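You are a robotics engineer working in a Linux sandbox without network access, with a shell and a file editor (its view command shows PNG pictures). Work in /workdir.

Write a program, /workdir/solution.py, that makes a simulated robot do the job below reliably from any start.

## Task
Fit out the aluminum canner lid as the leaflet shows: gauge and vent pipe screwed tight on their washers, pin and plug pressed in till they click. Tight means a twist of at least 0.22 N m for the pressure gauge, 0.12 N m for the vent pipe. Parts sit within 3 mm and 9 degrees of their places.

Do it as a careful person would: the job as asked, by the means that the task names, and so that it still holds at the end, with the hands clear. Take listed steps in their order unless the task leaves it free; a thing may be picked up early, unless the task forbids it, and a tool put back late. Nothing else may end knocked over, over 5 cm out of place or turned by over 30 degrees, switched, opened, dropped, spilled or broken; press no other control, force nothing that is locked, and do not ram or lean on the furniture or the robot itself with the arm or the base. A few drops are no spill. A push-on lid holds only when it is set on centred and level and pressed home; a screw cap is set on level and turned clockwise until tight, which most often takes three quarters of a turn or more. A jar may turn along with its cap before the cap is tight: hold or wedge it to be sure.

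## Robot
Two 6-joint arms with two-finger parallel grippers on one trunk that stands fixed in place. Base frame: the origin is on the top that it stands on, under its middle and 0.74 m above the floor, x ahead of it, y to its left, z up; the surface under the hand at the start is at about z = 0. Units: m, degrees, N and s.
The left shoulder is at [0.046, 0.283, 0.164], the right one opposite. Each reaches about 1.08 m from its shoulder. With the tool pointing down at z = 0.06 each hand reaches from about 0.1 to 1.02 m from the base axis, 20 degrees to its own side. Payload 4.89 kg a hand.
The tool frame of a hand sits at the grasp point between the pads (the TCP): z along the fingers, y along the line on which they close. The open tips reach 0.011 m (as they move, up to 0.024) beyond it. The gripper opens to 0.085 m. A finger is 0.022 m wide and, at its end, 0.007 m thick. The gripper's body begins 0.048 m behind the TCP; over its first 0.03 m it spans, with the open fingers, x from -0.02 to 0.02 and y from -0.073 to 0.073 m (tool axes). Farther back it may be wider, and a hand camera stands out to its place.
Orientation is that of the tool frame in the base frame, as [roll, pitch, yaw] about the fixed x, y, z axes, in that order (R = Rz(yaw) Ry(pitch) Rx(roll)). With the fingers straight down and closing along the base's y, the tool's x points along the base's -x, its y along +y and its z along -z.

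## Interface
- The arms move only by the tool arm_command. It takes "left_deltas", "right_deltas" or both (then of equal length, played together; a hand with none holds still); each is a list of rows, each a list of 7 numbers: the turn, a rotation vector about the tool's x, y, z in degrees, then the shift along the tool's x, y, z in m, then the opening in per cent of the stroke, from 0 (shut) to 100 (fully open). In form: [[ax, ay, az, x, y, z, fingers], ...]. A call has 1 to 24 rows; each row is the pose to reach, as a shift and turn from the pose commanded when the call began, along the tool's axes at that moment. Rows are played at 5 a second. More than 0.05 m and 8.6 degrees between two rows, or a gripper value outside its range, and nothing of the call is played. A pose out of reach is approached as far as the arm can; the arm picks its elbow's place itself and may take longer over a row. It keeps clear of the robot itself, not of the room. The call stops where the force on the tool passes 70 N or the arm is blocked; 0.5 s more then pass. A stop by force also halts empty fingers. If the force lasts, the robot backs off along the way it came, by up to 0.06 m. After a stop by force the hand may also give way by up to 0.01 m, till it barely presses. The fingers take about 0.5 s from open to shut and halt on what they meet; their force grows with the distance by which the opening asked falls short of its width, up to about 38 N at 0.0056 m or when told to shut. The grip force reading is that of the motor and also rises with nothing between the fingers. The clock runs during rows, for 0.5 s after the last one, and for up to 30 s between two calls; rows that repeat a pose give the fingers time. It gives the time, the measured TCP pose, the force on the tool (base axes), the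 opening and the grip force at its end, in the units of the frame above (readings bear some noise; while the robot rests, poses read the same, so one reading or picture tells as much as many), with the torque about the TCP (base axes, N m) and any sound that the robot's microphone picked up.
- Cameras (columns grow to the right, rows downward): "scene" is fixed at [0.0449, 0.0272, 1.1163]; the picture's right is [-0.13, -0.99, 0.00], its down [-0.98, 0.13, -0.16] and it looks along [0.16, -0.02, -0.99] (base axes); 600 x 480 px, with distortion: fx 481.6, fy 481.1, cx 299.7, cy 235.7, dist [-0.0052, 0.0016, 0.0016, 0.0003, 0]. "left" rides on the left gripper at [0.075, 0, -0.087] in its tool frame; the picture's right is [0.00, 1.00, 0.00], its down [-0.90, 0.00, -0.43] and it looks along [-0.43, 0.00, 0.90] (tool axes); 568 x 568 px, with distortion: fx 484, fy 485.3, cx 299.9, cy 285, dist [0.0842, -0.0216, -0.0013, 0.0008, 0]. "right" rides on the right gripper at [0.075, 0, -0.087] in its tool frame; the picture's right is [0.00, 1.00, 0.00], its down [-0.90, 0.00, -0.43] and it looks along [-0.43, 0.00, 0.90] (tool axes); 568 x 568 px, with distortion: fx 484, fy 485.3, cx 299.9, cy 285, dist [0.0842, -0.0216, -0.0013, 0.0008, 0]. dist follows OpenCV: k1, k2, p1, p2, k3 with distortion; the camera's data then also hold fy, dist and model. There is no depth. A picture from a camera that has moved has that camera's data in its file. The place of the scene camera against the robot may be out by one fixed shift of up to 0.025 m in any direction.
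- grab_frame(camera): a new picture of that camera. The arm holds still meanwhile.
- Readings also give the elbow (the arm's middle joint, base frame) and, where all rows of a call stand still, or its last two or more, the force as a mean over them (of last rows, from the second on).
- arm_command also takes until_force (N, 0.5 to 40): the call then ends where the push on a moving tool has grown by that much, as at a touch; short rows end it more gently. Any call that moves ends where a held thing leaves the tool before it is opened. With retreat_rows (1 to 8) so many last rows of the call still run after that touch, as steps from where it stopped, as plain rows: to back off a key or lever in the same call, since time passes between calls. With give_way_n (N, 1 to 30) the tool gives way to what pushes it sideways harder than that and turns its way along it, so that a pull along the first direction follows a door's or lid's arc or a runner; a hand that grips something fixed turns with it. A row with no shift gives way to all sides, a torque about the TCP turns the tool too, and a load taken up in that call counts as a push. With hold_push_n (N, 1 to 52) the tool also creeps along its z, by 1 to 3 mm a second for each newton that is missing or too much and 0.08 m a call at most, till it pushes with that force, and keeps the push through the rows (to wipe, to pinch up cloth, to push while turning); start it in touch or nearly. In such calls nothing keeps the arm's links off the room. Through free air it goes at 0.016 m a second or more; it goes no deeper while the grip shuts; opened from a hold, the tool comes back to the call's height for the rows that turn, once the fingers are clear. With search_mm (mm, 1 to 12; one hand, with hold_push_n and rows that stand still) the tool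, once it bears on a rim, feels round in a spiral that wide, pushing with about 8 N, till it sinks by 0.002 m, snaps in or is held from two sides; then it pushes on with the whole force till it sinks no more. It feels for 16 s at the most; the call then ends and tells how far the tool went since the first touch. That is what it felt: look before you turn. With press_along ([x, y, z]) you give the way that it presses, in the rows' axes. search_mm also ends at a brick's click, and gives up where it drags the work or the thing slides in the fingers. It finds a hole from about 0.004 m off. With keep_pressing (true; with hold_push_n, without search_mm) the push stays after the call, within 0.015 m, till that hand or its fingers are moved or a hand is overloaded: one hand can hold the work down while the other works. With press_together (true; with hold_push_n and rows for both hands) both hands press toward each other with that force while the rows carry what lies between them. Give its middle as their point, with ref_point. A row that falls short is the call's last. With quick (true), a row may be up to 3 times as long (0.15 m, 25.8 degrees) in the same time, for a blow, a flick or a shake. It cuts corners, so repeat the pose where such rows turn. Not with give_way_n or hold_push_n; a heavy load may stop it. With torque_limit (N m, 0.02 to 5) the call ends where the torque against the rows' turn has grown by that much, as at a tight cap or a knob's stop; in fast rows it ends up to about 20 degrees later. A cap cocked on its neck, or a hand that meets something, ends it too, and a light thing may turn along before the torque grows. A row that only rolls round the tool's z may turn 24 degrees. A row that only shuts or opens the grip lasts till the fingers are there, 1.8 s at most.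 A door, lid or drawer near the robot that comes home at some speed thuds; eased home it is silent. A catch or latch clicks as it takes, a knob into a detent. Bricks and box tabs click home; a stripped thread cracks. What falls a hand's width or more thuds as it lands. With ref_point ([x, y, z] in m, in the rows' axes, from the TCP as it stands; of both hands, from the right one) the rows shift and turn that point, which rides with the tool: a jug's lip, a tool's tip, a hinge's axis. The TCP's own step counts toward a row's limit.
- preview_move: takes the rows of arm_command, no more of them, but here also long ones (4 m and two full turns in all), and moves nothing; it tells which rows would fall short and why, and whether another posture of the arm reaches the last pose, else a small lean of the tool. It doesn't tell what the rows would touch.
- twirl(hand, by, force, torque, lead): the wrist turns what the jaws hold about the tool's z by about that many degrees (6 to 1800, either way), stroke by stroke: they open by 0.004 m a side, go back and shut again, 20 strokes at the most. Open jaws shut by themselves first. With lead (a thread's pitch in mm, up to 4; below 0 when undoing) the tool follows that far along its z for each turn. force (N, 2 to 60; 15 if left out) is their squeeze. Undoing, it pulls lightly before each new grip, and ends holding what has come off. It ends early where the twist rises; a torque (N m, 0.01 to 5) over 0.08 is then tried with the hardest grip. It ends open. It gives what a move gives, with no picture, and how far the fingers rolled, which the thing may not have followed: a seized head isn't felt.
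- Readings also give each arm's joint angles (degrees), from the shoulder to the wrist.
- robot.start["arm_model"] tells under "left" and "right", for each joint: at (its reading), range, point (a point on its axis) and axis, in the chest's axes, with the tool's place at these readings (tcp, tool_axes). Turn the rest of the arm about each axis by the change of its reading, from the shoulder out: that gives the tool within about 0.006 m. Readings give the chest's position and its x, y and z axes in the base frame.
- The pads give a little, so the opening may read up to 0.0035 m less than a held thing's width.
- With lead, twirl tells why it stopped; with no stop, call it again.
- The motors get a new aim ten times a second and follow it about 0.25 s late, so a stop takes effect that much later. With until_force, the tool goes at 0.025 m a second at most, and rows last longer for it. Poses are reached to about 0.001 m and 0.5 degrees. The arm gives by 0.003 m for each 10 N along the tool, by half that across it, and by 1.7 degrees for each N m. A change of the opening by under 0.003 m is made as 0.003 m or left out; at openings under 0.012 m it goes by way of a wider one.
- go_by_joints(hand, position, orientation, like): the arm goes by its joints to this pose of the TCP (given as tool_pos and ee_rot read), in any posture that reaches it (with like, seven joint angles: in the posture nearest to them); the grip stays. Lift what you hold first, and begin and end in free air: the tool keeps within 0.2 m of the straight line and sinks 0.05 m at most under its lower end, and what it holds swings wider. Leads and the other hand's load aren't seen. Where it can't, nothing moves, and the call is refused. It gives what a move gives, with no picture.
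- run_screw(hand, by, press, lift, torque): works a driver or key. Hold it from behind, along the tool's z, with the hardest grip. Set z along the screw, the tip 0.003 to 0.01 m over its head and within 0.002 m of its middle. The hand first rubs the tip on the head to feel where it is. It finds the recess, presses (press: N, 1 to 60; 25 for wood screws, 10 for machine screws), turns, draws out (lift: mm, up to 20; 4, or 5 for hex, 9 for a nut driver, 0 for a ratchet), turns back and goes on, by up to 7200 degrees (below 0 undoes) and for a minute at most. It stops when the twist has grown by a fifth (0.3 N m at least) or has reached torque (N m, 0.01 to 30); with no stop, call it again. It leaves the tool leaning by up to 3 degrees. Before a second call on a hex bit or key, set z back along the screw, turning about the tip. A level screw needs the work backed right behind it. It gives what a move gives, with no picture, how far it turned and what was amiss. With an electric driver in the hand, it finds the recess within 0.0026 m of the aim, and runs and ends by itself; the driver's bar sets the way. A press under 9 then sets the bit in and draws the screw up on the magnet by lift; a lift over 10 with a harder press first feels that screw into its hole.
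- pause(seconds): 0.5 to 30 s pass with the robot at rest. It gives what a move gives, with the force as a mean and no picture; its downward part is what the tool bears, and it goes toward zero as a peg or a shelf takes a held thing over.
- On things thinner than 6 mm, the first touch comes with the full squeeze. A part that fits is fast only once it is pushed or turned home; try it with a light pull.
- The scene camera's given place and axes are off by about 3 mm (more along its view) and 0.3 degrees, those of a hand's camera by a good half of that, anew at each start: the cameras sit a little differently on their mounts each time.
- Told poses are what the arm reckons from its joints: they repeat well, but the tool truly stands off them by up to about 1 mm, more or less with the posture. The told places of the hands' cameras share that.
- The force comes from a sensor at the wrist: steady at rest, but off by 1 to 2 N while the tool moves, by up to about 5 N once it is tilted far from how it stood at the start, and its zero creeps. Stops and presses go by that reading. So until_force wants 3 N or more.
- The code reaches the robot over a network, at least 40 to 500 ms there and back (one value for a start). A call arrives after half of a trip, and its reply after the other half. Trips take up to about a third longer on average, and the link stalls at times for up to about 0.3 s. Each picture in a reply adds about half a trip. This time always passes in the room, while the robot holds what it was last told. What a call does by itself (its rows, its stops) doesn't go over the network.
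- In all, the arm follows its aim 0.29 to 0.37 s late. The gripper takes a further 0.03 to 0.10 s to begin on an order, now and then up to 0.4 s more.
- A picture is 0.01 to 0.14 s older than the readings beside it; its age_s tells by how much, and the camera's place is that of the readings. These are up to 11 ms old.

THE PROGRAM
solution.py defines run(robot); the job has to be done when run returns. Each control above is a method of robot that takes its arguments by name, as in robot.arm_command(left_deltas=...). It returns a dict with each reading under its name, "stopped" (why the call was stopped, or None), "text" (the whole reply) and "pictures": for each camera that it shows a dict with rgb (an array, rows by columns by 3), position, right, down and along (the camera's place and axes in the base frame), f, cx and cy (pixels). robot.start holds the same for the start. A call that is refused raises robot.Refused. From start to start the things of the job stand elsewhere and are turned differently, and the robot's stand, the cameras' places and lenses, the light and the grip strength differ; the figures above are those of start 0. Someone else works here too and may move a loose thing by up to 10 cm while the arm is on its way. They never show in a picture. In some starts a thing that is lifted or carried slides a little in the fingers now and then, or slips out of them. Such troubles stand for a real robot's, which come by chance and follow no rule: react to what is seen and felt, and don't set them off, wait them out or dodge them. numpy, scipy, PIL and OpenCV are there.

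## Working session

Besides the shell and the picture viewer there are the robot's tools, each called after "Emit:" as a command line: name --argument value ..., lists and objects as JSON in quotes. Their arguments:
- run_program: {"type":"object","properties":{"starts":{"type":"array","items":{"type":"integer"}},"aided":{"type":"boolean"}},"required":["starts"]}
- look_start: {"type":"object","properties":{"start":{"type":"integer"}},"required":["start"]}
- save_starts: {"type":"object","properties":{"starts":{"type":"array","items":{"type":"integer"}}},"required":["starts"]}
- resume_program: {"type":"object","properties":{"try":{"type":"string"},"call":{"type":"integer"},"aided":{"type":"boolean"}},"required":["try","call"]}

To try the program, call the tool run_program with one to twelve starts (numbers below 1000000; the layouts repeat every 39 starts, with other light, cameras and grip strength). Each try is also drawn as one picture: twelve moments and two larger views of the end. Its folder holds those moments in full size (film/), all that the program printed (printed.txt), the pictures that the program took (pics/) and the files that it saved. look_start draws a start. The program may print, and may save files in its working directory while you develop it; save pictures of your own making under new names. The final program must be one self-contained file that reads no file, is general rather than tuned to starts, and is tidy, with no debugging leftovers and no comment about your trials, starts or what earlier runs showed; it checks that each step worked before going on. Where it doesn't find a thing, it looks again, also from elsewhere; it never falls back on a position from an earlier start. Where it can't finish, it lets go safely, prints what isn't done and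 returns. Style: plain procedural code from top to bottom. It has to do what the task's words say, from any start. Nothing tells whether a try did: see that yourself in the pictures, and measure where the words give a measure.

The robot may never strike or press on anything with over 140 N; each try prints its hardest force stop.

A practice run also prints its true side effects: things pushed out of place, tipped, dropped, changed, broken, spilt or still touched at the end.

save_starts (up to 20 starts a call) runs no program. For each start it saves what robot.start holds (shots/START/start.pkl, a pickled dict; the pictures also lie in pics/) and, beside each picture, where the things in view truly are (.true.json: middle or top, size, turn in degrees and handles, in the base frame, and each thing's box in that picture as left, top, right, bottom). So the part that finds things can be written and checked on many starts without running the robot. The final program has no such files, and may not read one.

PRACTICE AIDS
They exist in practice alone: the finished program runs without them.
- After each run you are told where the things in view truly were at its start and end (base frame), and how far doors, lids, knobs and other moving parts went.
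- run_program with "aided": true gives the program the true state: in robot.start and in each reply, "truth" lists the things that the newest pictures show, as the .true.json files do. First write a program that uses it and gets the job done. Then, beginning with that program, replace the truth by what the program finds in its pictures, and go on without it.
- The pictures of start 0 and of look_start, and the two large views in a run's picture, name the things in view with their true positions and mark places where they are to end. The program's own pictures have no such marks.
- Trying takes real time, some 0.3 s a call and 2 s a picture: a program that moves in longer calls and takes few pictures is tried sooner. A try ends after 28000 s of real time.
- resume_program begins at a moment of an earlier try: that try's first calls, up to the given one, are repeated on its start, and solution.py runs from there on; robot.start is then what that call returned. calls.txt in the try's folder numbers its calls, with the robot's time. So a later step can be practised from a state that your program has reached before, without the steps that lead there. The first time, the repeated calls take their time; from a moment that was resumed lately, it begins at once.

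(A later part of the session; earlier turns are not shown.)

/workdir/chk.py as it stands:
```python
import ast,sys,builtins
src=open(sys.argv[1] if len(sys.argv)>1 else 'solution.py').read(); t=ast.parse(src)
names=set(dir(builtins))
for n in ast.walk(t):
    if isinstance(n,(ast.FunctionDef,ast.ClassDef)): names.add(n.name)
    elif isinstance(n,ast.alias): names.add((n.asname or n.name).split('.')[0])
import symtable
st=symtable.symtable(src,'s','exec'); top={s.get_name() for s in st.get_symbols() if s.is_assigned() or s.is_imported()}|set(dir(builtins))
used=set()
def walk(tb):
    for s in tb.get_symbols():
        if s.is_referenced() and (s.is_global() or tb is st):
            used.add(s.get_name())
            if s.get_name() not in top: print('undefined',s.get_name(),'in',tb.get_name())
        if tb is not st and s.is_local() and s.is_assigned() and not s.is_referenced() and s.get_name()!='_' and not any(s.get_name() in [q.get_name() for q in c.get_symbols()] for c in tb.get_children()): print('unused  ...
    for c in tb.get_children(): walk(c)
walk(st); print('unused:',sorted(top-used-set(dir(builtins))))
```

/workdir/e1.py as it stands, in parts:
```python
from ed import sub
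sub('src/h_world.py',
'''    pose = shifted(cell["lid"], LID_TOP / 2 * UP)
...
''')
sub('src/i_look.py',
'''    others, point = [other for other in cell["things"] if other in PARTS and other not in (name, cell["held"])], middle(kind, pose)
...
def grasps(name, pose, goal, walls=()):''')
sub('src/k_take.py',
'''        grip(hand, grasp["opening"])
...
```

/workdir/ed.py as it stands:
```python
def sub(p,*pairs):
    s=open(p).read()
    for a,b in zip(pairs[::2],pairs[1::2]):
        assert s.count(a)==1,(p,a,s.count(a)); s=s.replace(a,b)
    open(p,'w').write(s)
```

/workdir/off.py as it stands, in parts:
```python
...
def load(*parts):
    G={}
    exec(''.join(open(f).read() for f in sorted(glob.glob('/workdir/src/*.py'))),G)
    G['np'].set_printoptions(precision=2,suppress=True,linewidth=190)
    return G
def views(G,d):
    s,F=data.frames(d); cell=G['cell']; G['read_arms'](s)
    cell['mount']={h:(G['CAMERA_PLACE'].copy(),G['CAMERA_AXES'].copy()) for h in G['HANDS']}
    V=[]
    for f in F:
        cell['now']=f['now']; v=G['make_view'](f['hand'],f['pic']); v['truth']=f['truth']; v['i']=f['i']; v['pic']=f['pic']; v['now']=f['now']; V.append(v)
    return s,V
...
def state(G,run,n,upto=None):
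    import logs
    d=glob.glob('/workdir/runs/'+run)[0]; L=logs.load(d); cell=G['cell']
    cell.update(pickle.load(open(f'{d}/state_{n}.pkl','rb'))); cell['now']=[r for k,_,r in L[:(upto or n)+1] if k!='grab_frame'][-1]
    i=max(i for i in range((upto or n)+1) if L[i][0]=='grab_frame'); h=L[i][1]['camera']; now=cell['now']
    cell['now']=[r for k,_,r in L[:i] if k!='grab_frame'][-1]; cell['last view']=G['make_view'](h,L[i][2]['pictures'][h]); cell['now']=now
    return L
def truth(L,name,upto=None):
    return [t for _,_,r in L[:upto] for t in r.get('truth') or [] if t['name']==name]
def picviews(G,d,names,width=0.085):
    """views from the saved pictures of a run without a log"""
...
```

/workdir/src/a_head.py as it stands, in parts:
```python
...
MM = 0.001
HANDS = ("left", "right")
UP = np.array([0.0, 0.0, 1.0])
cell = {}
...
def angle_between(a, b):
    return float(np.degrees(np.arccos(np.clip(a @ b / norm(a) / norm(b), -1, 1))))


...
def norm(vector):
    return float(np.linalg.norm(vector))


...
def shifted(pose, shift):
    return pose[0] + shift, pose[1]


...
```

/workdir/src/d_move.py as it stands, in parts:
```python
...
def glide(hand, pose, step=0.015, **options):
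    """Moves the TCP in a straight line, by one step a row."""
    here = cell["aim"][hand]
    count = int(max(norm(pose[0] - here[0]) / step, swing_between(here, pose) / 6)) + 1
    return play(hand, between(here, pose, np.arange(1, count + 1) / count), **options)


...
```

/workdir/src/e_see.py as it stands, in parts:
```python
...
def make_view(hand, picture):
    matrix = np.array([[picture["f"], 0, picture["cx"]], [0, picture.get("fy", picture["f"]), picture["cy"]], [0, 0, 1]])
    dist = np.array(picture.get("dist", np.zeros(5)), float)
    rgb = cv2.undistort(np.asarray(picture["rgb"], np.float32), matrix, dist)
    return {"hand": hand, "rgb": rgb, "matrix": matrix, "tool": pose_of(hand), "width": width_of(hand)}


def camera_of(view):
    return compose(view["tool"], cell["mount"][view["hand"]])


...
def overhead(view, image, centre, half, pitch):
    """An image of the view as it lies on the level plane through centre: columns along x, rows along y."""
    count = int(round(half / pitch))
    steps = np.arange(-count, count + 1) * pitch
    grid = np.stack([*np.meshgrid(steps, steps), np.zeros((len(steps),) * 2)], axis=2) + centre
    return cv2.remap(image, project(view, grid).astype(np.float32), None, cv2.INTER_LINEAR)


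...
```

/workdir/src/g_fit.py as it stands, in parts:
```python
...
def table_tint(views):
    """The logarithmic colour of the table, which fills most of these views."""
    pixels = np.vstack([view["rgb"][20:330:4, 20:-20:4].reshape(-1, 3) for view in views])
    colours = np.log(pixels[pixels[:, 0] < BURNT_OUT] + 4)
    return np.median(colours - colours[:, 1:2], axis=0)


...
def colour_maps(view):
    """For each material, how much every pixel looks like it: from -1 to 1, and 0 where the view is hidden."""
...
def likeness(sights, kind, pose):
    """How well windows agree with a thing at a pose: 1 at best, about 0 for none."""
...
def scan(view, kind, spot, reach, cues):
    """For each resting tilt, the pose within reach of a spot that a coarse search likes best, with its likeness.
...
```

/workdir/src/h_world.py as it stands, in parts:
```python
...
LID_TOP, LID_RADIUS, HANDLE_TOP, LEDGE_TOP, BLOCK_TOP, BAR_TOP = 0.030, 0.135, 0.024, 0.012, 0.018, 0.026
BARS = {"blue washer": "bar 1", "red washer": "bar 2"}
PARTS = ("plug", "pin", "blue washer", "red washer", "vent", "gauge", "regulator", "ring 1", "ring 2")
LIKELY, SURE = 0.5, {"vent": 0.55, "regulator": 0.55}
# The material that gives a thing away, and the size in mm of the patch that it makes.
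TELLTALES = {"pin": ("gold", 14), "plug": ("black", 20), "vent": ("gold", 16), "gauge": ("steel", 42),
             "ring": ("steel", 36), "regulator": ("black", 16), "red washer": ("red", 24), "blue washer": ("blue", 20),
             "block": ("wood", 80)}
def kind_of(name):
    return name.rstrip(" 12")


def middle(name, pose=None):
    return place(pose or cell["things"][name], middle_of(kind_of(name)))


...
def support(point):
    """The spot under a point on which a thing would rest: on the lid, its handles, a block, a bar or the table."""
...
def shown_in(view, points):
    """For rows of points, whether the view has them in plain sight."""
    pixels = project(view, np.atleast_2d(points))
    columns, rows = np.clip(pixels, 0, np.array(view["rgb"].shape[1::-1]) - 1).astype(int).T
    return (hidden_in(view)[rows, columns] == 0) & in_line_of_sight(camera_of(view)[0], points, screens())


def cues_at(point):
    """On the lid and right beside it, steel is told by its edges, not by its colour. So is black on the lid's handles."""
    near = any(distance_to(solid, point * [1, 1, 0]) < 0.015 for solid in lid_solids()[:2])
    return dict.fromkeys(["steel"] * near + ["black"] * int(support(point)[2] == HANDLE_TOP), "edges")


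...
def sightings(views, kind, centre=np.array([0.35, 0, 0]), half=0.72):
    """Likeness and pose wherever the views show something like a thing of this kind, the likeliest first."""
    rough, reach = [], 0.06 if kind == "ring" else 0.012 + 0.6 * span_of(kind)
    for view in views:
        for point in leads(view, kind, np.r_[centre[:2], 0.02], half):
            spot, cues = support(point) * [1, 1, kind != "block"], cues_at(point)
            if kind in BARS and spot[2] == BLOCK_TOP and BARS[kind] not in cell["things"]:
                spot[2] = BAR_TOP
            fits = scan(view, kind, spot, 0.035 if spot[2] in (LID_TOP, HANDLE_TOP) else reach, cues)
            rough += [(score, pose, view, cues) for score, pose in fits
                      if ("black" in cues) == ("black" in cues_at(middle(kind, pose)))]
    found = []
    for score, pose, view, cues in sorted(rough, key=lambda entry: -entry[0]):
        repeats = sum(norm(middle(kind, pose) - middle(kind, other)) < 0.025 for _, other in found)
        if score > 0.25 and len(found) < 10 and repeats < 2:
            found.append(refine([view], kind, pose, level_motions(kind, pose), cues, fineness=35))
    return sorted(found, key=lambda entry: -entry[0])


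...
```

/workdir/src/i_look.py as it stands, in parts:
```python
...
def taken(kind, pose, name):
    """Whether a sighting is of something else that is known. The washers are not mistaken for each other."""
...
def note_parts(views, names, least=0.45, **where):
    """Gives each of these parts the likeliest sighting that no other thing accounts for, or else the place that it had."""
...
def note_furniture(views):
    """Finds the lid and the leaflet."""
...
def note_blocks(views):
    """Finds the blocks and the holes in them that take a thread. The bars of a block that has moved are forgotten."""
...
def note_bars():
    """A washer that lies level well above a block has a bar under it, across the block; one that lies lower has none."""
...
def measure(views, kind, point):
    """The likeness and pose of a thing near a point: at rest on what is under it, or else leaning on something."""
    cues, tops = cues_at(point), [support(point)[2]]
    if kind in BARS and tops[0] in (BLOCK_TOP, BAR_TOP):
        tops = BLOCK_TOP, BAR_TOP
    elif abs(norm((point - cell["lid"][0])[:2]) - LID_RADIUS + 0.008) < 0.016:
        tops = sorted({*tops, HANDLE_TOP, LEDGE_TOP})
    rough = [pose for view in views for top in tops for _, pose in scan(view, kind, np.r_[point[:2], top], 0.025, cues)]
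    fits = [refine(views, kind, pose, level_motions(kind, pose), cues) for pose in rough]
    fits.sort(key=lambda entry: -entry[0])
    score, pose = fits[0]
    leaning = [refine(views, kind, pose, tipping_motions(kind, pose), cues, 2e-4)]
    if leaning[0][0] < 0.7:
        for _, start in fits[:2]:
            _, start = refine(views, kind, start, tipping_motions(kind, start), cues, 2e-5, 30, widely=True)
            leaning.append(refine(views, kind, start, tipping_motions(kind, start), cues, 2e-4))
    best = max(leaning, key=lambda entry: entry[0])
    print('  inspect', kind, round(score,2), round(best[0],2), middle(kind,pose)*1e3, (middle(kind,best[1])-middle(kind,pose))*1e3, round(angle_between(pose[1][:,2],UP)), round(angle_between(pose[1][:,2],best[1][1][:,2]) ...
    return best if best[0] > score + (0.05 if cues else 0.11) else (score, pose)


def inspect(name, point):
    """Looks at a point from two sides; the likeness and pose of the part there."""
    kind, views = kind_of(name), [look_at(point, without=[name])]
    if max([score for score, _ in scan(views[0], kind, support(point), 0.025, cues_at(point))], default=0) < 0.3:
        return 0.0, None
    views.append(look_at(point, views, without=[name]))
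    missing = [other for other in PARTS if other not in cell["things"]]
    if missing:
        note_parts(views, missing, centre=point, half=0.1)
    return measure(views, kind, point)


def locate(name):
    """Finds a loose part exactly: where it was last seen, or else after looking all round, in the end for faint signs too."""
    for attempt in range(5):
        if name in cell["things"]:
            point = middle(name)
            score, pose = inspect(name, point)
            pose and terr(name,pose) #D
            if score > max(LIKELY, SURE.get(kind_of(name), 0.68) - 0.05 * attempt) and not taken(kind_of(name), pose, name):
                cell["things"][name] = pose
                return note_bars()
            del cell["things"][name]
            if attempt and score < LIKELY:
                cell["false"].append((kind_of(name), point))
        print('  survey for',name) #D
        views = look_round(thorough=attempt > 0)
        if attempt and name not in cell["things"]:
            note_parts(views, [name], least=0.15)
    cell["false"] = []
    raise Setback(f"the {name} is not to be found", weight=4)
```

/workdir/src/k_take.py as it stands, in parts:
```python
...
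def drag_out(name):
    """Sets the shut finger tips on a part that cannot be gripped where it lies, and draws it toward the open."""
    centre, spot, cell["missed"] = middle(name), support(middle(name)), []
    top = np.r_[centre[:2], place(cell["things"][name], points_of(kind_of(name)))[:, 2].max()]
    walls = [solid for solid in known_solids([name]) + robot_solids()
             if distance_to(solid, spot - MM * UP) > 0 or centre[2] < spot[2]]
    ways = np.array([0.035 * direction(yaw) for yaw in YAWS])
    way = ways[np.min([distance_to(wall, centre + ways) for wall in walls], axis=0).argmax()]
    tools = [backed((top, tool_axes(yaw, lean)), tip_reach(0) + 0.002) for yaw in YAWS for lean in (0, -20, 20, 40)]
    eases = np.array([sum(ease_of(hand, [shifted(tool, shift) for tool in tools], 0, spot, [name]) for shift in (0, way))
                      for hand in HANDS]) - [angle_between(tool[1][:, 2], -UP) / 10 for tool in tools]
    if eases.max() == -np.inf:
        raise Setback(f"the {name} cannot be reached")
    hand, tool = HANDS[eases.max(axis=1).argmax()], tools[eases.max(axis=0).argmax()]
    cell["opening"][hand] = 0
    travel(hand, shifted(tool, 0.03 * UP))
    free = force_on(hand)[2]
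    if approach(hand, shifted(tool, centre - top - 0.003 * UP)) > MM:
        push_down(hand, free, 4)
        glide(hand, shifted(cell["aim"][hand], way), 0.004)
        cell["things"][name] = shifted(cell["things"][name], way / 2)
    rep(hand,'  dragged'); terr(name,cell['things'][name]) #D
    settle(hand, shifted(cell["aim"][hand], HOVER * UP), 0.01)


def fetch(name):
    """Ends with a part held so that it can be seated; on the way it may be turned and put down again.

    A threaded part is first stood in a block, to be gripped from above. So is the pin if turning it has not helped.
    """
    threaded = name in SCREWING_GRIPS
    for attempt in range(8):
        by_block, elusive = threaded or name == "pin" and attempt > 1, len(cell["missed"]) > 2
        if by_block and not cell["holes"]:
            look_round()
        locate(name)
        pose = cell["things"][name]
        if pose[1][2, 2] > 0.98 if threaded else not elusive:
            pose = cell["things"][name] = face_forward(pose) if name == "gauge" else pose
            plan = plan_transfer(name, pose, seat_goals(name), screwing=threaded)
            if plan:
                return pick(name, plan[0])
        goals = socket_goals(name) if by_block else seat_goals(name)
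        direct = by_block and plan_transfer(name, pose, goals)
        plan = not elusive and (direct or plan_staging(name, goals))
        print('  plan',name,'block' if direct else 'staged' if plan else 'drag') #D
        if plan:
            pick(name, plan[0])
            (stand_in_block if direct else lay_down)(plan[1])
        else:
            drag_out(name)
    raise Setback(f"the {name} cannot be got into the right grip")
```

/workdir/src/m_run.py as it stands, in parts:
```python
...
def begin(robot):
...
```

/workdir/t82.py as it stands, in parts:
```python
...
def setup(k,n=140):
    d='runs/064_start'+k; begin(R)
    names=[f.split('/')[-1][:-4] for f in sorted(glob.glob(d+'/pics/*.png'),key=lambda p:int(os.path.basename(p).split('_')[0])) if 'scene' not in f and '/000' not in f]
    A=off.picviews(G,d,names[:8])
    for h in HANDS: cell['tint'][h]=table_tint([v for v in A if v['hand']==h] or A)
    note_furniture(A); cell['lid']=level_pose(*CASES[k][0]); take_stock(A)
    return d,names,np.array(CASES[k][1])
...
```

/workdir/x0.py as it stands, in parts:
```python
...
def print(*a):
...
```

```bash
cd /workdir; for s in 460 463 6 11; do echo "## $s"; grep -E "DROP|plan|Setback|FETCHED|inspect|pick|dragged|survey|overload|70" runs/065_start$s/dbg.txt | grep -v "^ *touch\|press\|mount\|^{" | sed 's/ washer//; s/  */ /g' | cut -c1-128; done
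```

```text
## 460
 inspect blue 0.79 0.82 [262.5 -325.7 27.5] [0.2 -0.1 -0.8] 0 3.1
 pick blue left 0.82 [-0.0 0.2 0.0] lean 0 open 0.032 worth 3.13
FETCHED blue
DROP blue 278 124 -> (-70, 153, 2, 180)
 survey for blue
 inspect blue 0.81 0.81 [224.9 -98.0 1.5] [-0.0 -0.0 -0.0] 0 1.9
 pick blue left 0.82 [-0.5 0.1 0.0] lean 0 open 0.032 worth 2.46
FETCHED blue
DROP blue -9 133 -> (-10, 133, 26, 180)
 survey for blue
 survey for blue
 inspect blue 0.69 0.7 [348.0 -173.8 25.5] [0.1 0.0 0.1] 0 3.0 steel
 plan blue drag
 dragged |#193 p [317.9 -191.6 47.8] F [0.6 1.5 0.7] Tz 0.0 w 0.0 
 inspect blue 0.79 0.8 [307.2 -184.6 1.5] [0.1 -0.0 0.2] 0 3.9 steel
 pick blue left 0.82 [0.0 -0.1 0.0] lean 0 open 0.026 worth 2.61
FETCHED blue
DROP blue 304 119 -> (-56, 126, 20, 52)
 survey for blue
 inspect blue 0.7 0.73 [266.0 -117.4 21.1] [-0.0 -0.1 -0.6] 55 2.5 steel
 plan blue drag
 dragged |#247 p [235.4 -135.3 45.1] F [1.0 0.9 0.5] Tz 0.01 w 0.0 
 inspect blue 0.51 0.63 [256.0 -123.7 9.1] [-0.4 -0.4 -1.1] 55 6.6 steel
 survey for blue
 inspect blue 0.63 0.73 [256.2 -124.3 9.1] [-0.1 -0.1 -1.2] 55 7.3 steel
 pick blue left 0.8 [0.0 0.4 0.0] lean 18 open 0.032 worth 1.46
FETCHED blue
 inspect red 0.84 0.85 [314.3 -316.9 27.5] [-0.0 -0.0 -0.6] 0 0.6
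 pick red left 0.85 [-0.2 -0.1 0.0] lean 0 open 0.038 worth 3.07
FETCHED red
DROP red 77 122 -> (87, 154, 2, 180)
 survey for red
 inspect red 0.77 0.77 [520.3 -44.2 1.5] [0.0 -0.0 0.1] 0 1.5
 pick red left 0.81 [-0.6 0.6 0.0] lean 0 open 0.038 worth 2.45
FETCHED red
DROP red 197 126 -> (-164, 127, 27, 173)
 survey for red
 inspect red 0.78 0.8 [326.8 79.2 25.5] [0.2 -0.0 1.1] 0 8.1 steel
 plan red drag
 dragged |#386 p [296.3 96.8 49.8] F [-0.2 0.4 0.5] Tz 0.0 w 0.0 
 inspect red 0.8 0.81 [302.7 95.4 1.5] [-0.0 -0.1 -0.5] 0 0.5 steel
 pick red right 0.84 [-0.0 -0.3 0.0] lean 0 open 0.032 worth 2.33
FETCHED red
## 463
 inspect blue 0.78 0.82 [420.1 -336.6 27.5] [0.2 -0.1 -1.0] 0 3.8
 pick blue right 0.83 [-0.3 0.2 0.0] lean 0 open 0.032 worth 3.05
FETCHED blue
DROP blue 313 120 -> None
 survey for blue
 inspect blue 0.78 0.78 [125.0 5.7 1.5] [0.0 -0.1 -0.2] 0 2.8
 pick blue right 0.8 [-0.0 0.0 0.0] lean 10 open 0.032 worth 2.4
FETCHED blue
Setback blue the blue washer has dropped
 survey for blue
 inspect blue 0.74 0.76 [93.1 -5.2 1.5] [-0.2 -0.2 -0.5] 0 1.5
 pick blue left 0.86 [-0.3 0.5 0.0] lean 20 open 0.032 worth 1.84
FETCHED blue
DROP blue -4 119 -> (-5, 120, 28, 167)
 survey for blue
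 inspect blue 0.71 0.78 [157.5 -88.5 25.5] [-0.1 -0.2 1.6] 0 6.4 steel
 plan blue drag
 dragged |#199 p [133.3 -63.5 51.2] F [0.5 0.1 0.5] Tz 0.01 w 0.0 
 inspect blue 0.73 0.74 [142.3 -77.6 25.5] [0.0 0.0 0.5] 0 2.0 steel
 plan blue drag
 dragged |#211 p [118.3 -52.6 47.4] F [0.6 0.1 0.4] Tz 0.01 w 0.0 
 inspect blue 0.8 0.8 [119.9 -51.6 1.5] [0.0 -0.0 -0.0] 0 1.4 steel
 pick blue left 0.84 [-0.1 0.0 0.0] lean 10 open 0.026 worth 1.96
FETCHED blue
DROP blue 82 120 -> None
 survey for blue
 inspect blue 0.8 0.81 [310.6 -190.0 1.5] [0.1 -0.1 -0.6] 0 3.1
 pick blue left 0.68 [0.2 -0.4 0.0] lean 10 open 0.032 worth 1.93
FETCHED blue
 inspect red 0.84 0.85 [468.2 -356.7 27.5] [0.1 -0.0 -0.5] 0 1.4
 pick red right 0.85 [0.0 0.3 0.0] lean 0 open 0.038 worth 2.98
FETCHED red
DROP red 118 120 -> None
 survey for red
 inspect red 0.45 0.75 [389.7 -126.0 23.5] [-6.0 -4.0 -15.4] 55 84.4 steel
 pick red left 0.75 [0.2 0.0 0.0] lean 12 open 0.038 worth 1.65
Setback red the fingers missed the red washer
 inspect red 0.5 0.74 [388.1 -125.7 1.5] [1.1 -0.4 5.2] 0 34.5 steel
 pick red left 0.79 [0.0 -0.5 0.0] lean 15 open 0.032 worth 1.7
FETCHED red
DROP red 16 132 -> None
 survey for red
 inspect red 0.81 0.81 [170.6 -134.8 25.5] [-0.0 -0.0 -0.1] 0 4.2 steel
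 plan red drag
 dragged |#392 p [170.8 -143.2 51.0] F [-0.9 -0.2 0.4] Tz 0.03 w 0.0 the force on the tool passed its limit at 70 
 inspect red 0.82 0.83 [156.5 -178.8 1.5] [0.0 -0.0 -0.1] 0 1.6 steel
 pick red left 0.84 [0.2 0.0 0.0] lean 0 open 0.038 worth 3.16
FETCHED red
## 6
 inspect blue 0.81 0.81 [224.4 -297.5 27.5] [0.0 0.0 -0.4] 0 1.4
 pick blue left 0.82 [-0.0 0.2 0.0] lean 0 open 0.032 worth 3.18
FETCHED blue
DROP blue 52 122 -> (53, 145, 2, 0)
 survey for blue
 inspect blue 0.77 0.78 [375.9 48.5 1.5] [0.1 0.1 -0.4] 0 2.1 steel
 pick blue left 0.65 [0.2 0.2 0.0] lean 0 open 0.032 worth 2.51
FETCHED blue
DROP blue 189 131 -> (-171, 131, 26, 1)
 survey for blue
 inspect blue 0.7 0.7 [156.7 -84.3 25.5] [-0.1 -0.0 -0.1] 0 3.1 steel
 plan blue drag
 dragged |#159 p [147.7 -118.9 48.1] F [-0.5 -2.1 2.0] Tz -0.01 w 0.0 
 inspect blue 0.28 0.51 [146.4 -121.9 13.5] [0.0 -1.7 -1.4] 0 72.9 steel black
 survey for blue
 inspect blue 0.81 0.81 [146.1 -129.1 1.5] [-0.0 0.0 0.1] 0 2.4
 pick blue left 0.81 [-0.0 0.2 0.0] lean 0 open 0.026 worth 2.62
FETCHED blue
DROP blue 305 121 -> (-56, 128, 20, 50)
 survey for blue
 inspect blue 0.61 0.68 [357.0 -171.0 21.1] [0.2 -0.4 -1.1] 55 4.2 steel
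 plan blue drag
 dragged |#244 p [374.9 -201.7 46.9] F [-0.1 1.0 0.0] Tz -0.01 w 0.0 
 inspect blue 0.62 0.62 [365.5 -186.0 1.5] [0.2 -0.2 -1.5] 0 17.0 steel
 survey for blue
 inspect blue 0.72 0.73 [365.5 -186.2 1.5] [0.0 0.0 -0.2] 0 3.0 steel
 pick blue left 0.54 [0.2 0.1 0.0] lean 0 open 0.032 worth 2.73
FETCHED blue
 inspect red 0.84 0.85 [276.5 -293.9 27.5] [0.0 -0.1 -0.6] 0 1.6
 pick red left 0.85 [-0.2 -0.3 0.0] lean 0 open 0.038 worth 3.08
FETCHED red
DROP red 272 119 -> (-87, 127, 23, 51)
 survey for red
 inspect red 0.67 0.74 [290.7 -191.8 23.5] [0.1 -0.4 -1.3] 55 3.3 steel
 plan red drag
 dragged |#347 p [291.6 -226.6 47.6] F [0.3 1.3 0.4] Tz 0.0 w 0.0 
 inspect red 0.47 0.71 [293.1 -208.6 11.5] [0.4 1.4 -2.9] 55 16.0 steel
 pick red left 0.77 [0.0 -0.1 0.0] lean 19 open 0.038 worth 2.03
Setback red the fingers missed the red washer
 inspect red 0.53 0.72 [297.8 -203.3 11.5] [-0.3 -2.2 -2.5] 55 14.5 steel
 pick red left 0.79 [0.1 -0.2 0.0] lean 1 open 0.038 worth 1.8
Setback red the fingers missed the red washer
 inspect red 0.48 0.74 [303.3 -209.3 11.5] [-0.9 2.4 -4.1] 55 26.0 steel
 pick red left 0.77 [-0.2 -0.1 0.0] lean 16 open 0.038 worth 1.98
 gripped |#384 p [304.6 -222.4 28.7] F [-0.4 1.0 1.7] Tz -0.03 w 17.3 the force on the tool passed its limit at 70 
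Setback red the fingers missed the red washer
 survey for red
 inspect red 0.81 0.81 [273.5 -222.1 1.5] [-0.0 -0.0 -0.2] 0 1.3
 plan red drag
 dragged |#423 p [240.8 -231.2 26.4] F [2.8 1.7 7.7] Tz -0.01 w 0.0 
 inspect red 0.82 0.83 [241.4 -231.3 1.5] [0.1 0.0 0.1] 0 0.8
 pick red left 0.83 [-0.1 0.2 0.0] lean 0 open 0.038 worth 3.13
FETCHED red
DROP red 12 121 -> (12, 120, 29, 14)
 survey for red
 inspect red 0.71 0.79 [404.6 -41.1 25.5] [0.1 0.4 2.0] 0 9.7 steel
 plan red drag
 dragged |#480 p [422.4 -10.8 51.6] F [-0.1 0.5 0.0] Tz 0.01 w 0.0 
 inspect red 0.8 0.8 [416.7 -33.3 25.5] [0.0 0.0 0.2] 0 1.6 steel
 plan red drag
 dragged |#492 p [433.7 -2.8 48.1] F [-0.2 0.1 -0.1] Tz 0.01 w 0.0 
 inspect red 0.34 0.65 [427.3 -19.7 11.5] [-0.9 -2.4 2.5] 55 163.7 steel
 survey for red
 survey for red
 inspect red 0.32 0.4 [427.0 -23.2 11.5] [1.2 -0.0 3.3] 55 42.8 steel
 survey for red
 survey for red
 survey for red
Setback red the red washer is not to be found
## 11
 inspect blue 0.79 0.82 [350.4 -286.6 27.5] [0.1 0.0 -0.8] 0 3.2
 pick blue left 0.82 [-0.2 -0.2 0.0] lean 0 open 0.032 worth 3.15
FETCHED blue
Setback blue the blue washer has dropped
 survey for blue
 inspect blue 0.8 0.81 [358.1 -187.7 1.5] [-0.1 0.0 0.5] 0 2.4
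 pick blue left 0.82 [0.3 0.1 0.0] lean 0 open 0.032 worth 2.91
FETCHED blue
Setback blue the blue washer has dropped
 survey for blue
 inspect blue 0.74 0.79 [348.7 -63.6 31.5] [-0.2 0.0 0.9] 0 10.5 steel
 pick blue left 0.76 [-0.2 -0.4 0.0] lean 0 open 0.032 worth 2.67
FETCHED blue
DROP blue 74 124 -> (74, 127, 20, 131)
 survey for blue
 survey for blue
 inspect blue 0.6 0.68 [529.4 -50.7 21.1] [-0.0 -0.0 -0.6] 55 5.6 steel
 plan blue drag
 dragged |#235 p [564.0 -50.9 46.9] F [-1.3 -0.1 0.2] Tz -0.01 w 0.0 
 inspect blue 0.72 0.73 [547.6 -52.3 1.5] [-0.0 -0.1 0.8] 0 4.5 steel
 pick blue left 0.68 [0.2 0.3 0.0] lean 0 open 0.032 worth 2.75
FETCHED blue
DROP blue 174 132 -> (174, 132, 26, 179)
 survey for blue
 inspect blue 0.68 0.68 [389.5 91.4 25.5] [0.0 -0.0 0.2] 0 4.0 steel
 plan blue drag
 dragged |#287 p [423.9 99.7 48.7] F [0.6 -0.2 2.7] Tz -0.01 w 0.0 
 inspect blue 0.52 0.65 [419.0 95.9 21.1] [-0.6 0.2 -0.4] 55 7.3 steel black
 survey for blue
 survey for blue
 inspect blue 0.53 0.64 [418.6 96.0 21.1] [0.1 -0.1 -0.4] 55 8.3 steel
 plan blue drag
 dragged |#374 p [443.8 120.4 51.3] F [-0.2 -0.8 0.7] Tz -0.01 w 0.0 
 inspect blue 0.33 0.64 [418.5 112.7 9.1] [-1.3 -0.6 1.2] 55 14.3
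 survey for blue
 survey for blue
 survey for blue
 survey for blue
 survey for blue
Setback blue the blue washer is not to be found
 inspect red 0.82 0.86 [402.6 -279.7 27.5] [-0.1 -0.1 -1.1] 0 0.6
 pick red left 0.85 [-0.6 -0.1 0.0] lean 0 open 0.038 worth 3.08
FETCHED red
DROP red 108 120 -> (105, 144, 8, 29)
 survey for red
 survey for red
 inspect red 0.47 0.71 [531.3 22.7 1.5] [1.0 0.7 5.7] 0 32.6 steel
 pick red left 0.78 [-0.4 0.1 0.0] lean 13 open 0.038 worth 2.28
Setback red the fingers missed the red washer
 inspect red 0.73 0.74 [537.9 14.8 1.5] [0.0 0.1 -0.2] 0 0.4 steel
 pick red left 0.65 [0.1 0.1 0.0] lean 0 open 0.038 worth 2.74
FETCHED red
DROP red -15 130 -> (-15, 130, 27, 5)
 survey for red
 inspect red 0.78 0.8 [391.9 -169.3 25.5] [-0.1 0.0 0.9] 0 5.0 steel
 plan red drag
 dragged |#713 p [367.8 -193.8 49.6] F [-0.3 -0.2 0.6] Tz 0.0 w 0.0 
 inspect red 0.81 0.81 [374.0 -188.8 1.5] [0.1 -0.0 -0.2] 0 1.3 steel
 plan red drag
 dragged |#726 p [349.8 -214.1 27.1] F [0.7 0.7 7.2] Tz -0.01 w 0.0 
 inspect red 0.81 0.82 [350.4 -213.9 1.5] [0.1 -0.1 -0.4] 0 1.1
 pick red left 0.82 [-0.0 0.1 0.0] lean 0 open 0.038 worth 3.16
FETCHED red
```

```bash
cd /workdir && python3 - <<'E'
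from ed import sub
sub('src/h_world.py','''LIKELY, SURE = 0.5, {"vent": 0.55, "regulator": 0.55}''','''LIKELY, SURE = 0.5, {"vent": 0.55, "regulator": 0.55, "red washer": 0.35, "blue washer": 0.35}''')
sub('src/i_look.py','''    elif abs(norm((point - cell["lid"][0])[:2]) - LID_RADIUS + 0.008) < 0.016:
        tops = sorted({*tops, HANDLE_TOP, LEDGE_TOP})
''','''    elif kind in BARS and cues and norm((point - cell["lid"][0])[:2]) > 0.11:
        tops = 0, LEDGE_TOP, HANDLE_TOP, LID_TOP
''')
sub('src/i_look.py','''    """Finds a loose part exactly: where it was last seen, or else after looking all round, in the end for faint signs too."""
    for attempt in range(5):
''','''    """Finds a loose part exactly, and returns its likeness.

    It is looked for where it was last seen, then all round, and in the end wherever there is a faint sign of it.
    """
    sure = SURE.get(name, 0.68)
    for attempt in range(5):
''')
sub('src/i_look.py','''            if score > max(LIKELY, SURE.get(kind_of(name), 0.68) - 0.05 * attempt) and not taken(kind_of(name), pose, name):
                cell["things"][name] = pose
                return note_bars()
''','''            if score > max(min(LIKELY, sure), sure - 0.05 * attempt) and not taken(kind_of(name), pose, name):
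                cell["things"][name] = pose
                note_bars()
                return score
''')
sub('src/k_take.py','''        glide(hand, shifted(cell["aim"][hand], way), 0.004)
''','''        glide(hand, shifted(cell["aim"][hand], way), 0.004, until_force=20)
''')
sub('src/k_take.py','''    A threaded part is first stood in a block, to be gripped from above. So is the pin if turning it has not helped.
    """''','''    A threaded part is first stood in a block, to be gripped from above. So is the pin if turning it has not helped.
    A washer that stands steeply or is half hidden is first drawn into the open, as is any part that keeps getting away.
    """''')
sub('src/k_take.py','''        by_block, elusive = threaded or name == "pin" and attempt > 1, len(cell["missed"]) > 2
''','''        by_block = threaded or name == "pin" and attempt > 1
''')
sub('src/k_take.py','''        locate(name)
        pose = cell["things"][name]
''','''        score = locate(name)
        pose = cell["things"][name]
        elusive = len(cell["missed"]) > 2 or name in BARS and (score < 0.55 or abs(pose[1][2, 2]) < 0.75)
''')
E
cat > t84.py <<'E'
import off,pickle,glob,logs,time
G=off.load(); globals().update({k:v for k,v in G.items() if not k.startswith('__')})
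np.set_printoptions(precision=1,suppress=True)
for run,name,upto in (('065_start6','red washer',492),('065_start11','blue washer',374),('065_start6','blue washer',159),('065_start11','blue washer',287)):
    d='runs/'+run; L=logs.load(d)
    n=sorted(int(f.split('_')[-1][:-4]) for f in glob.glob(d+'/state_*.pkl'))[0]
    off.state(G,run,n)
    idx=[i for i in range(upto,upto+14) if L[i][0]=='grab_frame'][:2]; V=[]
    for i in idx:
        h=L[i][1]['camera']; cell['now']=[r for k,_,r in L[:i] if k!='grab_frame'][-1]; V.append(make_view(h,L[i][2]['pictures'][h]))
    T=off.truth(L,name,idx[-1]+1)[-1]; c=np.array(T['centre'])
    eye,ax=camera_of(V[0]); pt=eye+ax[:,2]*0.2
    t=time.time(); sc,po=measure(V,name,pt)
    print(run,name,'true',c*1e3,T['tilt'],'got',round(sc,2),middle(name,po)*1e3,round(angle_between(po[1][:,2],UP)),round(time.time()-t,1),'s')
E
python3 t84.py | grep -v inspect
```

```text
065_start6 red washer true [427. -22.  12.] 74 got 0.65 [426.4 -22.   14. ] 71 3.1 s
065_start11 blue washer true [417. 112.   9.] 110 got 0.63 [417.3 112.1  10.4] 69 1.9 s
065_start6 blue washer true [ 146. -129.    2.] 0 got 0.8 [ 146.2 -129.1    1.5] 0 1.1 s
065_start11 blue washer true [419.  96.  21.] 117 got 0.65 [418.4  96.1  20.8] 62 2.4 s
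```

```bash
cd /workdir && python3 - <<'E'
from ed import sub
sub('src/i_look.py','''    if max([score for score, _ in scan(views[0], kind, support(point), 0.025, cues_at(point))], default=0) < 0.3:
''','''    scores = [score for score, _ in scan(views[0], kind, support(point), 0.025, cues_at(point))]
    if max(scores, default=0) < (0.15 if name in BARS else 0.3):
''')
E
cat > t85.py <<'E'
import off,pickle,glob,logs,time
G=off.load(); globals().update({k:v for k,v in G.items() if not k.startswith('__')})
np.set_printoptions(precision=0,suppress=True)
for run,name,upto in (('065_start6','red washer',500),('065_start11','blue washer',382)):
    d='runs/'+run; L=logs.load(d)
    n=sorted(int(f.split('_')[-1][:-4]) for f in glob.glob(d+'/state_*.pkl'))[0]
    off.state(G,run,n)
    idx=[i for i in range(upto,upto+70) if L[i][0]=='grab_frame'][:26]; V=[]
    for i in idx:
        h=L[i][1]['camera']; cell['now']=[r for k,_,r in L[:i] if k!='grab_frame'][-1]; V.append(make_view(h,L[i][2]['pictures'][h]))
    T=off.truth(L,name,upto)[-1]; c=np.array(T['centre']); print(run,c*1e3)
    mat,size=TELLTALES[name]
    for i,v in zip(idx,V):
        if not shown_in(v,c)[0]: continue
        pitch=size*MM/10; val=overhead(v,colour_maps(v)[mat],np.r_[c[:2],0.02],0.08,pitch)
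        con=(cv2.GaussianBlur(val,(0,0),4)-cv2.GaussianBlur(val,(0,0),10)).max()
        full=overhead(v,colour_maps(v)[mat],np.array([0.35,0,0.02]),0.72,pitch)
        cf=cv2.GaussianBlur(full,(0,0),4)-cv2.GaussianBlur(full,(0,0),10)
        r,cc=np.nonzero((cf>0.1)&(cf==cv2.dilate(cf,np.ones((25,25))))); pts=np.array([0.35,0,0.02])+np.stack([cc-len(cf)//2,r-len(cf)//2,0*r],1)*pitch
        ok=shown_in(v,pts) if len(pts) else []
        others=sorted([round(float(cf[a,b]),2) for a,b,p,o in zip(r,cc,pts,ok) if o and norm((p-c)[:2])>0.03])[::-1][:4]
        print('  ',i,v['hand'],'contrast',round(float(con),2),'scan',[round(s,2) for s,_ in scan(v,name,support(c),0.035,{})],'others',others)
E
python3 t85.py
```

```text
065_start6 [427. -22.  12.]
   501 left contrast 0.5 scan [0.18, 0.31] others []
   513 right contrast 0.42 scan [0.2, 0.34] others []
   521 right contrast 0.41 scan [0.2, 0.33] others []
   532 right contrast 0.67 scan [0.14, 0.51] others []
   544 left contrast 0.51 scan [0.17, 0.3] others []
   555 left contrast 0.45 scan [0.16, 0.32] others []
   561 left contrast 0.65 scan [0.19, 0.62] others []
065_start11 [417. 112.   9.]
   384 right contrast 0.13 scan [0.15, 0.26] others []
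   396 left contrast 0.19 scan [0.2, 0.35] others []
   404 left contrast 0.19 scan [0.19, 0.35] others []
   415 left contrast 0.41 scan [0.17, 0.37] others []
   427 right contrast 0.12 scan [0.14, 0.25] others []
   438 right contrast 0.42 scan [0.2, 0.37] others []
```

```bash
cd /workdir && python3 - <<'E'
from ed import sub
sub('src/h_world.py','''                      if ("black" in cues) == ("black" in cues_at(middle(kind, pose)))]''','''                      if kind in BARS or ("black" in cues) == ("black" in cues_at(middle(kind, pose)))]''')
E
cat > t86.py <<'E'
import off,pickle,glob,logs,time
G=off.load(); globals().update({k:v for k,v in G.items() if not k.startswith('__')})
np.set_printoptions(precision=0,suppress=True)
for run,name,upto in (('065_start6','red washer',500),('065_start11','blue washer',382)):
    d='runs/'+run; L=logs.load(d)
    n=sorted(int(f.split('_')[-1][:-4]) for f in glob.glob(d+'/state_*.pkl'))[0]
    off.state(G,run,n)
    idx=[i for i in range(upto,upto+70) if L[i][0]=='grab_frame'][:26]; V=[]
    for i in idx:
        h=L[i][1]['camera']; cell['now']=[r for k,_,r in L[:i] if k!='grab_frame'][-1]; V.append(make_view(h,L[i][2]['pictures'][h]))
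    for W in (V[:8],V[8:]):
        cell['things'].pop(name,None); note_parts(W,[name]); print(run,len(W),name in cell['things'] and middle(name)*1e3,[(round(s,2),middle(name,p)*1e3) for s,p in sightings(W,name)])
import t82
for k,nm in (('460','186_left 199_left 212_right 214_right'),('463','182_right 184_right 195_left 204_left')):
    d,names,c=t82.setup(k); V=off.picviews(t82.G,d,nm.split()); t82.cell['things'].pop('blue washer'); t82.note_parts(V,['blue washer']); print(k,t82.middle('blue washer')*1e3,c*1e3)
E
python3 t86.py
cat > t87.py <<'E'
import off,pickle,glob,time,sys,os,re
from multiprocessing import Pool
G=off.load(); globals().update({k:v for k,v in G.items() if not k.startswith('__')})
np.set_printoptions(precision=0,suppress=True)
s=pickle.load(open(sorted(glob.glob('shots/*/start.pkl'))[0],'rb'))
class R: start=s
def one(d):
    begin(R)
    names=[f.split('/')[-1][:-4] for f in sorted(glob.glob(d+'/pics/*.png'),key=lambda p:int(os.path.basename(p).split('_')[0])) if 'scene' not in f and '/000' not in f]
    A=off.picviews(G,d,names[:8])
    for h in HANDS: cell['tint'][h]=table_tint([v for v in A if v['hand']==h] or A)
    note_furniture(A); note_blocks(A); note_parts(A,list(BARS)); note_bars()
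    T=cell['things']
    return d[-3:],[(round(middle(n)[2]*1e3),round(angle_between(T[n][1][:,2],UP))) if n in T else None for n in BARS],round(norm(middle('blue washer')-middle('red washer'))*1e3),[b for b in BARS.values() if b in T].__len__()
if __name__=='__main__':
    with Pool(2) as p: print(*p.map(one,sys.argv[1:]),sep='; ')
E
python3 t87.py runs/06[34]_start4*
```

```text
065_start6 8 False [(0.28, array([428., -20.,  12.])), (0.24, array([427., -19.,  12.]))]
065_start6 18 [427. -23.  12.] [(0.52, array([427., -23.,  12.])), (0.36, array([427., -23.,  12.]))]
065_start11 8 False []
065_start11 18 False []
460 [ 337.  -173.3   25.5] [ 339. -176.   26.]
463 [ 342.2 -151.3   39.1] [ 348. -147.   21.]
('448', [(28, 0), (28, 0)], 52, 2); ('449', [(28, 0), (28, 0)], 50, 2); ('450', [(28, 0), (28, 0)], 52, 2); ('451', [(35, 55), (28, 0)], 54, 1); ('452', [(35, 55), (28, 0)], 54, 1); ('453', [(28, 0), (28, 0)], 52, 2); ('454', [(28, 0), (28, 0)], 52, 2); ('455', [(28, 0), (28, 0)], 52, 2); ('456', [(28, 0), (28, 0)], 52, 2); ('457', [(28, 0), (38, 55)], 51, 1); ('458', [(35, 55), (28, 0)], 52, 1); ('459', [(28, 0), (28, 0)], 52, 2); ('460', [(28, 0), (28, 0)], 52, 2); ('461', [(28, 0), (28, 0)], 52, 2); ('462', [(2, 0), (2, 0)], 55, 0); ('463', [(28, 0), (28, 0)], 52, 2); ('464', [(28, 0), (28, 0)], 50, 2); ('465', [(28, 0), (28, 0)], 53, 2); ('466', [(28, 0), (28, 0)], 52, 2); ('467', [(28, 0), (28, 0)], 52, 2); ('468', [(28, 0), (28, 0)], 52, 2); ('469', [(28, 0), (28, 0)], 55, 2); ('470', [(35, 55), (28, 0)], 52, 1); ('471', [(28, 0), (28, 0)], 52, 2)
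```

```bash
cd /workdir; ls; ls src; wc -l src/*.py; cat fin.sh
```

```text
chk.py
crop.py
data.py
db.pkl
db.py
devkit.py
e1.py
e2.py
e3.py
e4.py
e4b.py
e5.py
e6.py
ed.py
fin.sh
ga.pkl
gs.pkl
last.sh
lastm.py
lg.py
lib0.py
logs.py
mini.py
mk.sh
mock.py
mont.py
off.py
old
pe.py
pic.py
pics
postures.pkl
runs
sec.sh
sh.sh
shots
solution.py
src
st1.py
st2.py
st3.py
start0
stops.py
sum.sh
t1.py
t10.py
t11.py
t12.py
t13.py
t14.py
t15.py
t2.py
t20.py
t21.py
t22.py
t23.py
t24.py
t25.py
t26.py
t27.py
t28.py
t29.py
t3.py
t30.py
t31.py
t32.py
t33.py
t34.py
t35.py
t36.py
t37.py
t38.py
t39.py
t4.py
t40.py
t41.py
t42.py
t43.py
t44.py
t45.py
t46.py
t47.py
t48.py
t49.py
t5.py
t50.py
t51.py
t52.py
t53.py
t54.py
t55.py
t56.py
t57.py
t58.py
t59.py
t6.py
t60.py
t61.py
t62.py
t63.py
t64.py
t65.py
t66.py
t67.py
t7.py
t70.py
t71.py
t72.py
t73.py
t74.py
t75.py
t76.py
t77.py
t78.py
t79.py
t8.py
t80.py
t81.py
t82.py
t83.py
t84.py
t85.py
t86.py
t87.py
t9.py
tab.py
tab.txt
tints.pkl
v
vs.pkl
x0.py
x1.py
x10.py
x11.py
x12.py
x13.py
x2.py
x3.py
x4.py
x5.py
x6.py
x6a.py
x7.py
x8.py
x9.py
a_head.py
b_kin.py
c_clear.py
d_move.py
e_see.py
f_lid.py
g_fit.py
h_world.py
i_look.py
j_hands.py
k_take.py
l_seat.py
m_run.py
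    72 src/a_head.py
    65 src/b_kin.py
   103 src/c_clear.py
   175 src/d_move.py
    62 src/e_see.py
    90 src/f_lid.py
   273 src/g_fit.py
   193 src/h_world.py
   245 src/i_look.py
   192 src/j_hands.py
   291 src/k_take.py
   221 src/l_seat.py
   101 src/m_run.py
  2083 total
#!/bin/bash
cd /workdir; cat src/*.py | grep -v '#D' | python3 -c "
import sys,re
t=sys.stdin.read(); t=re.sub(r'\n{4,}','\n\n\n',t).rstrip()+'\n'; sys.stdout.write(t)" > solution.py
python3 chk.py; wc solution.py; awk 'length>140{print FNR": "length}' solution.py | tr '\n' ' '
```

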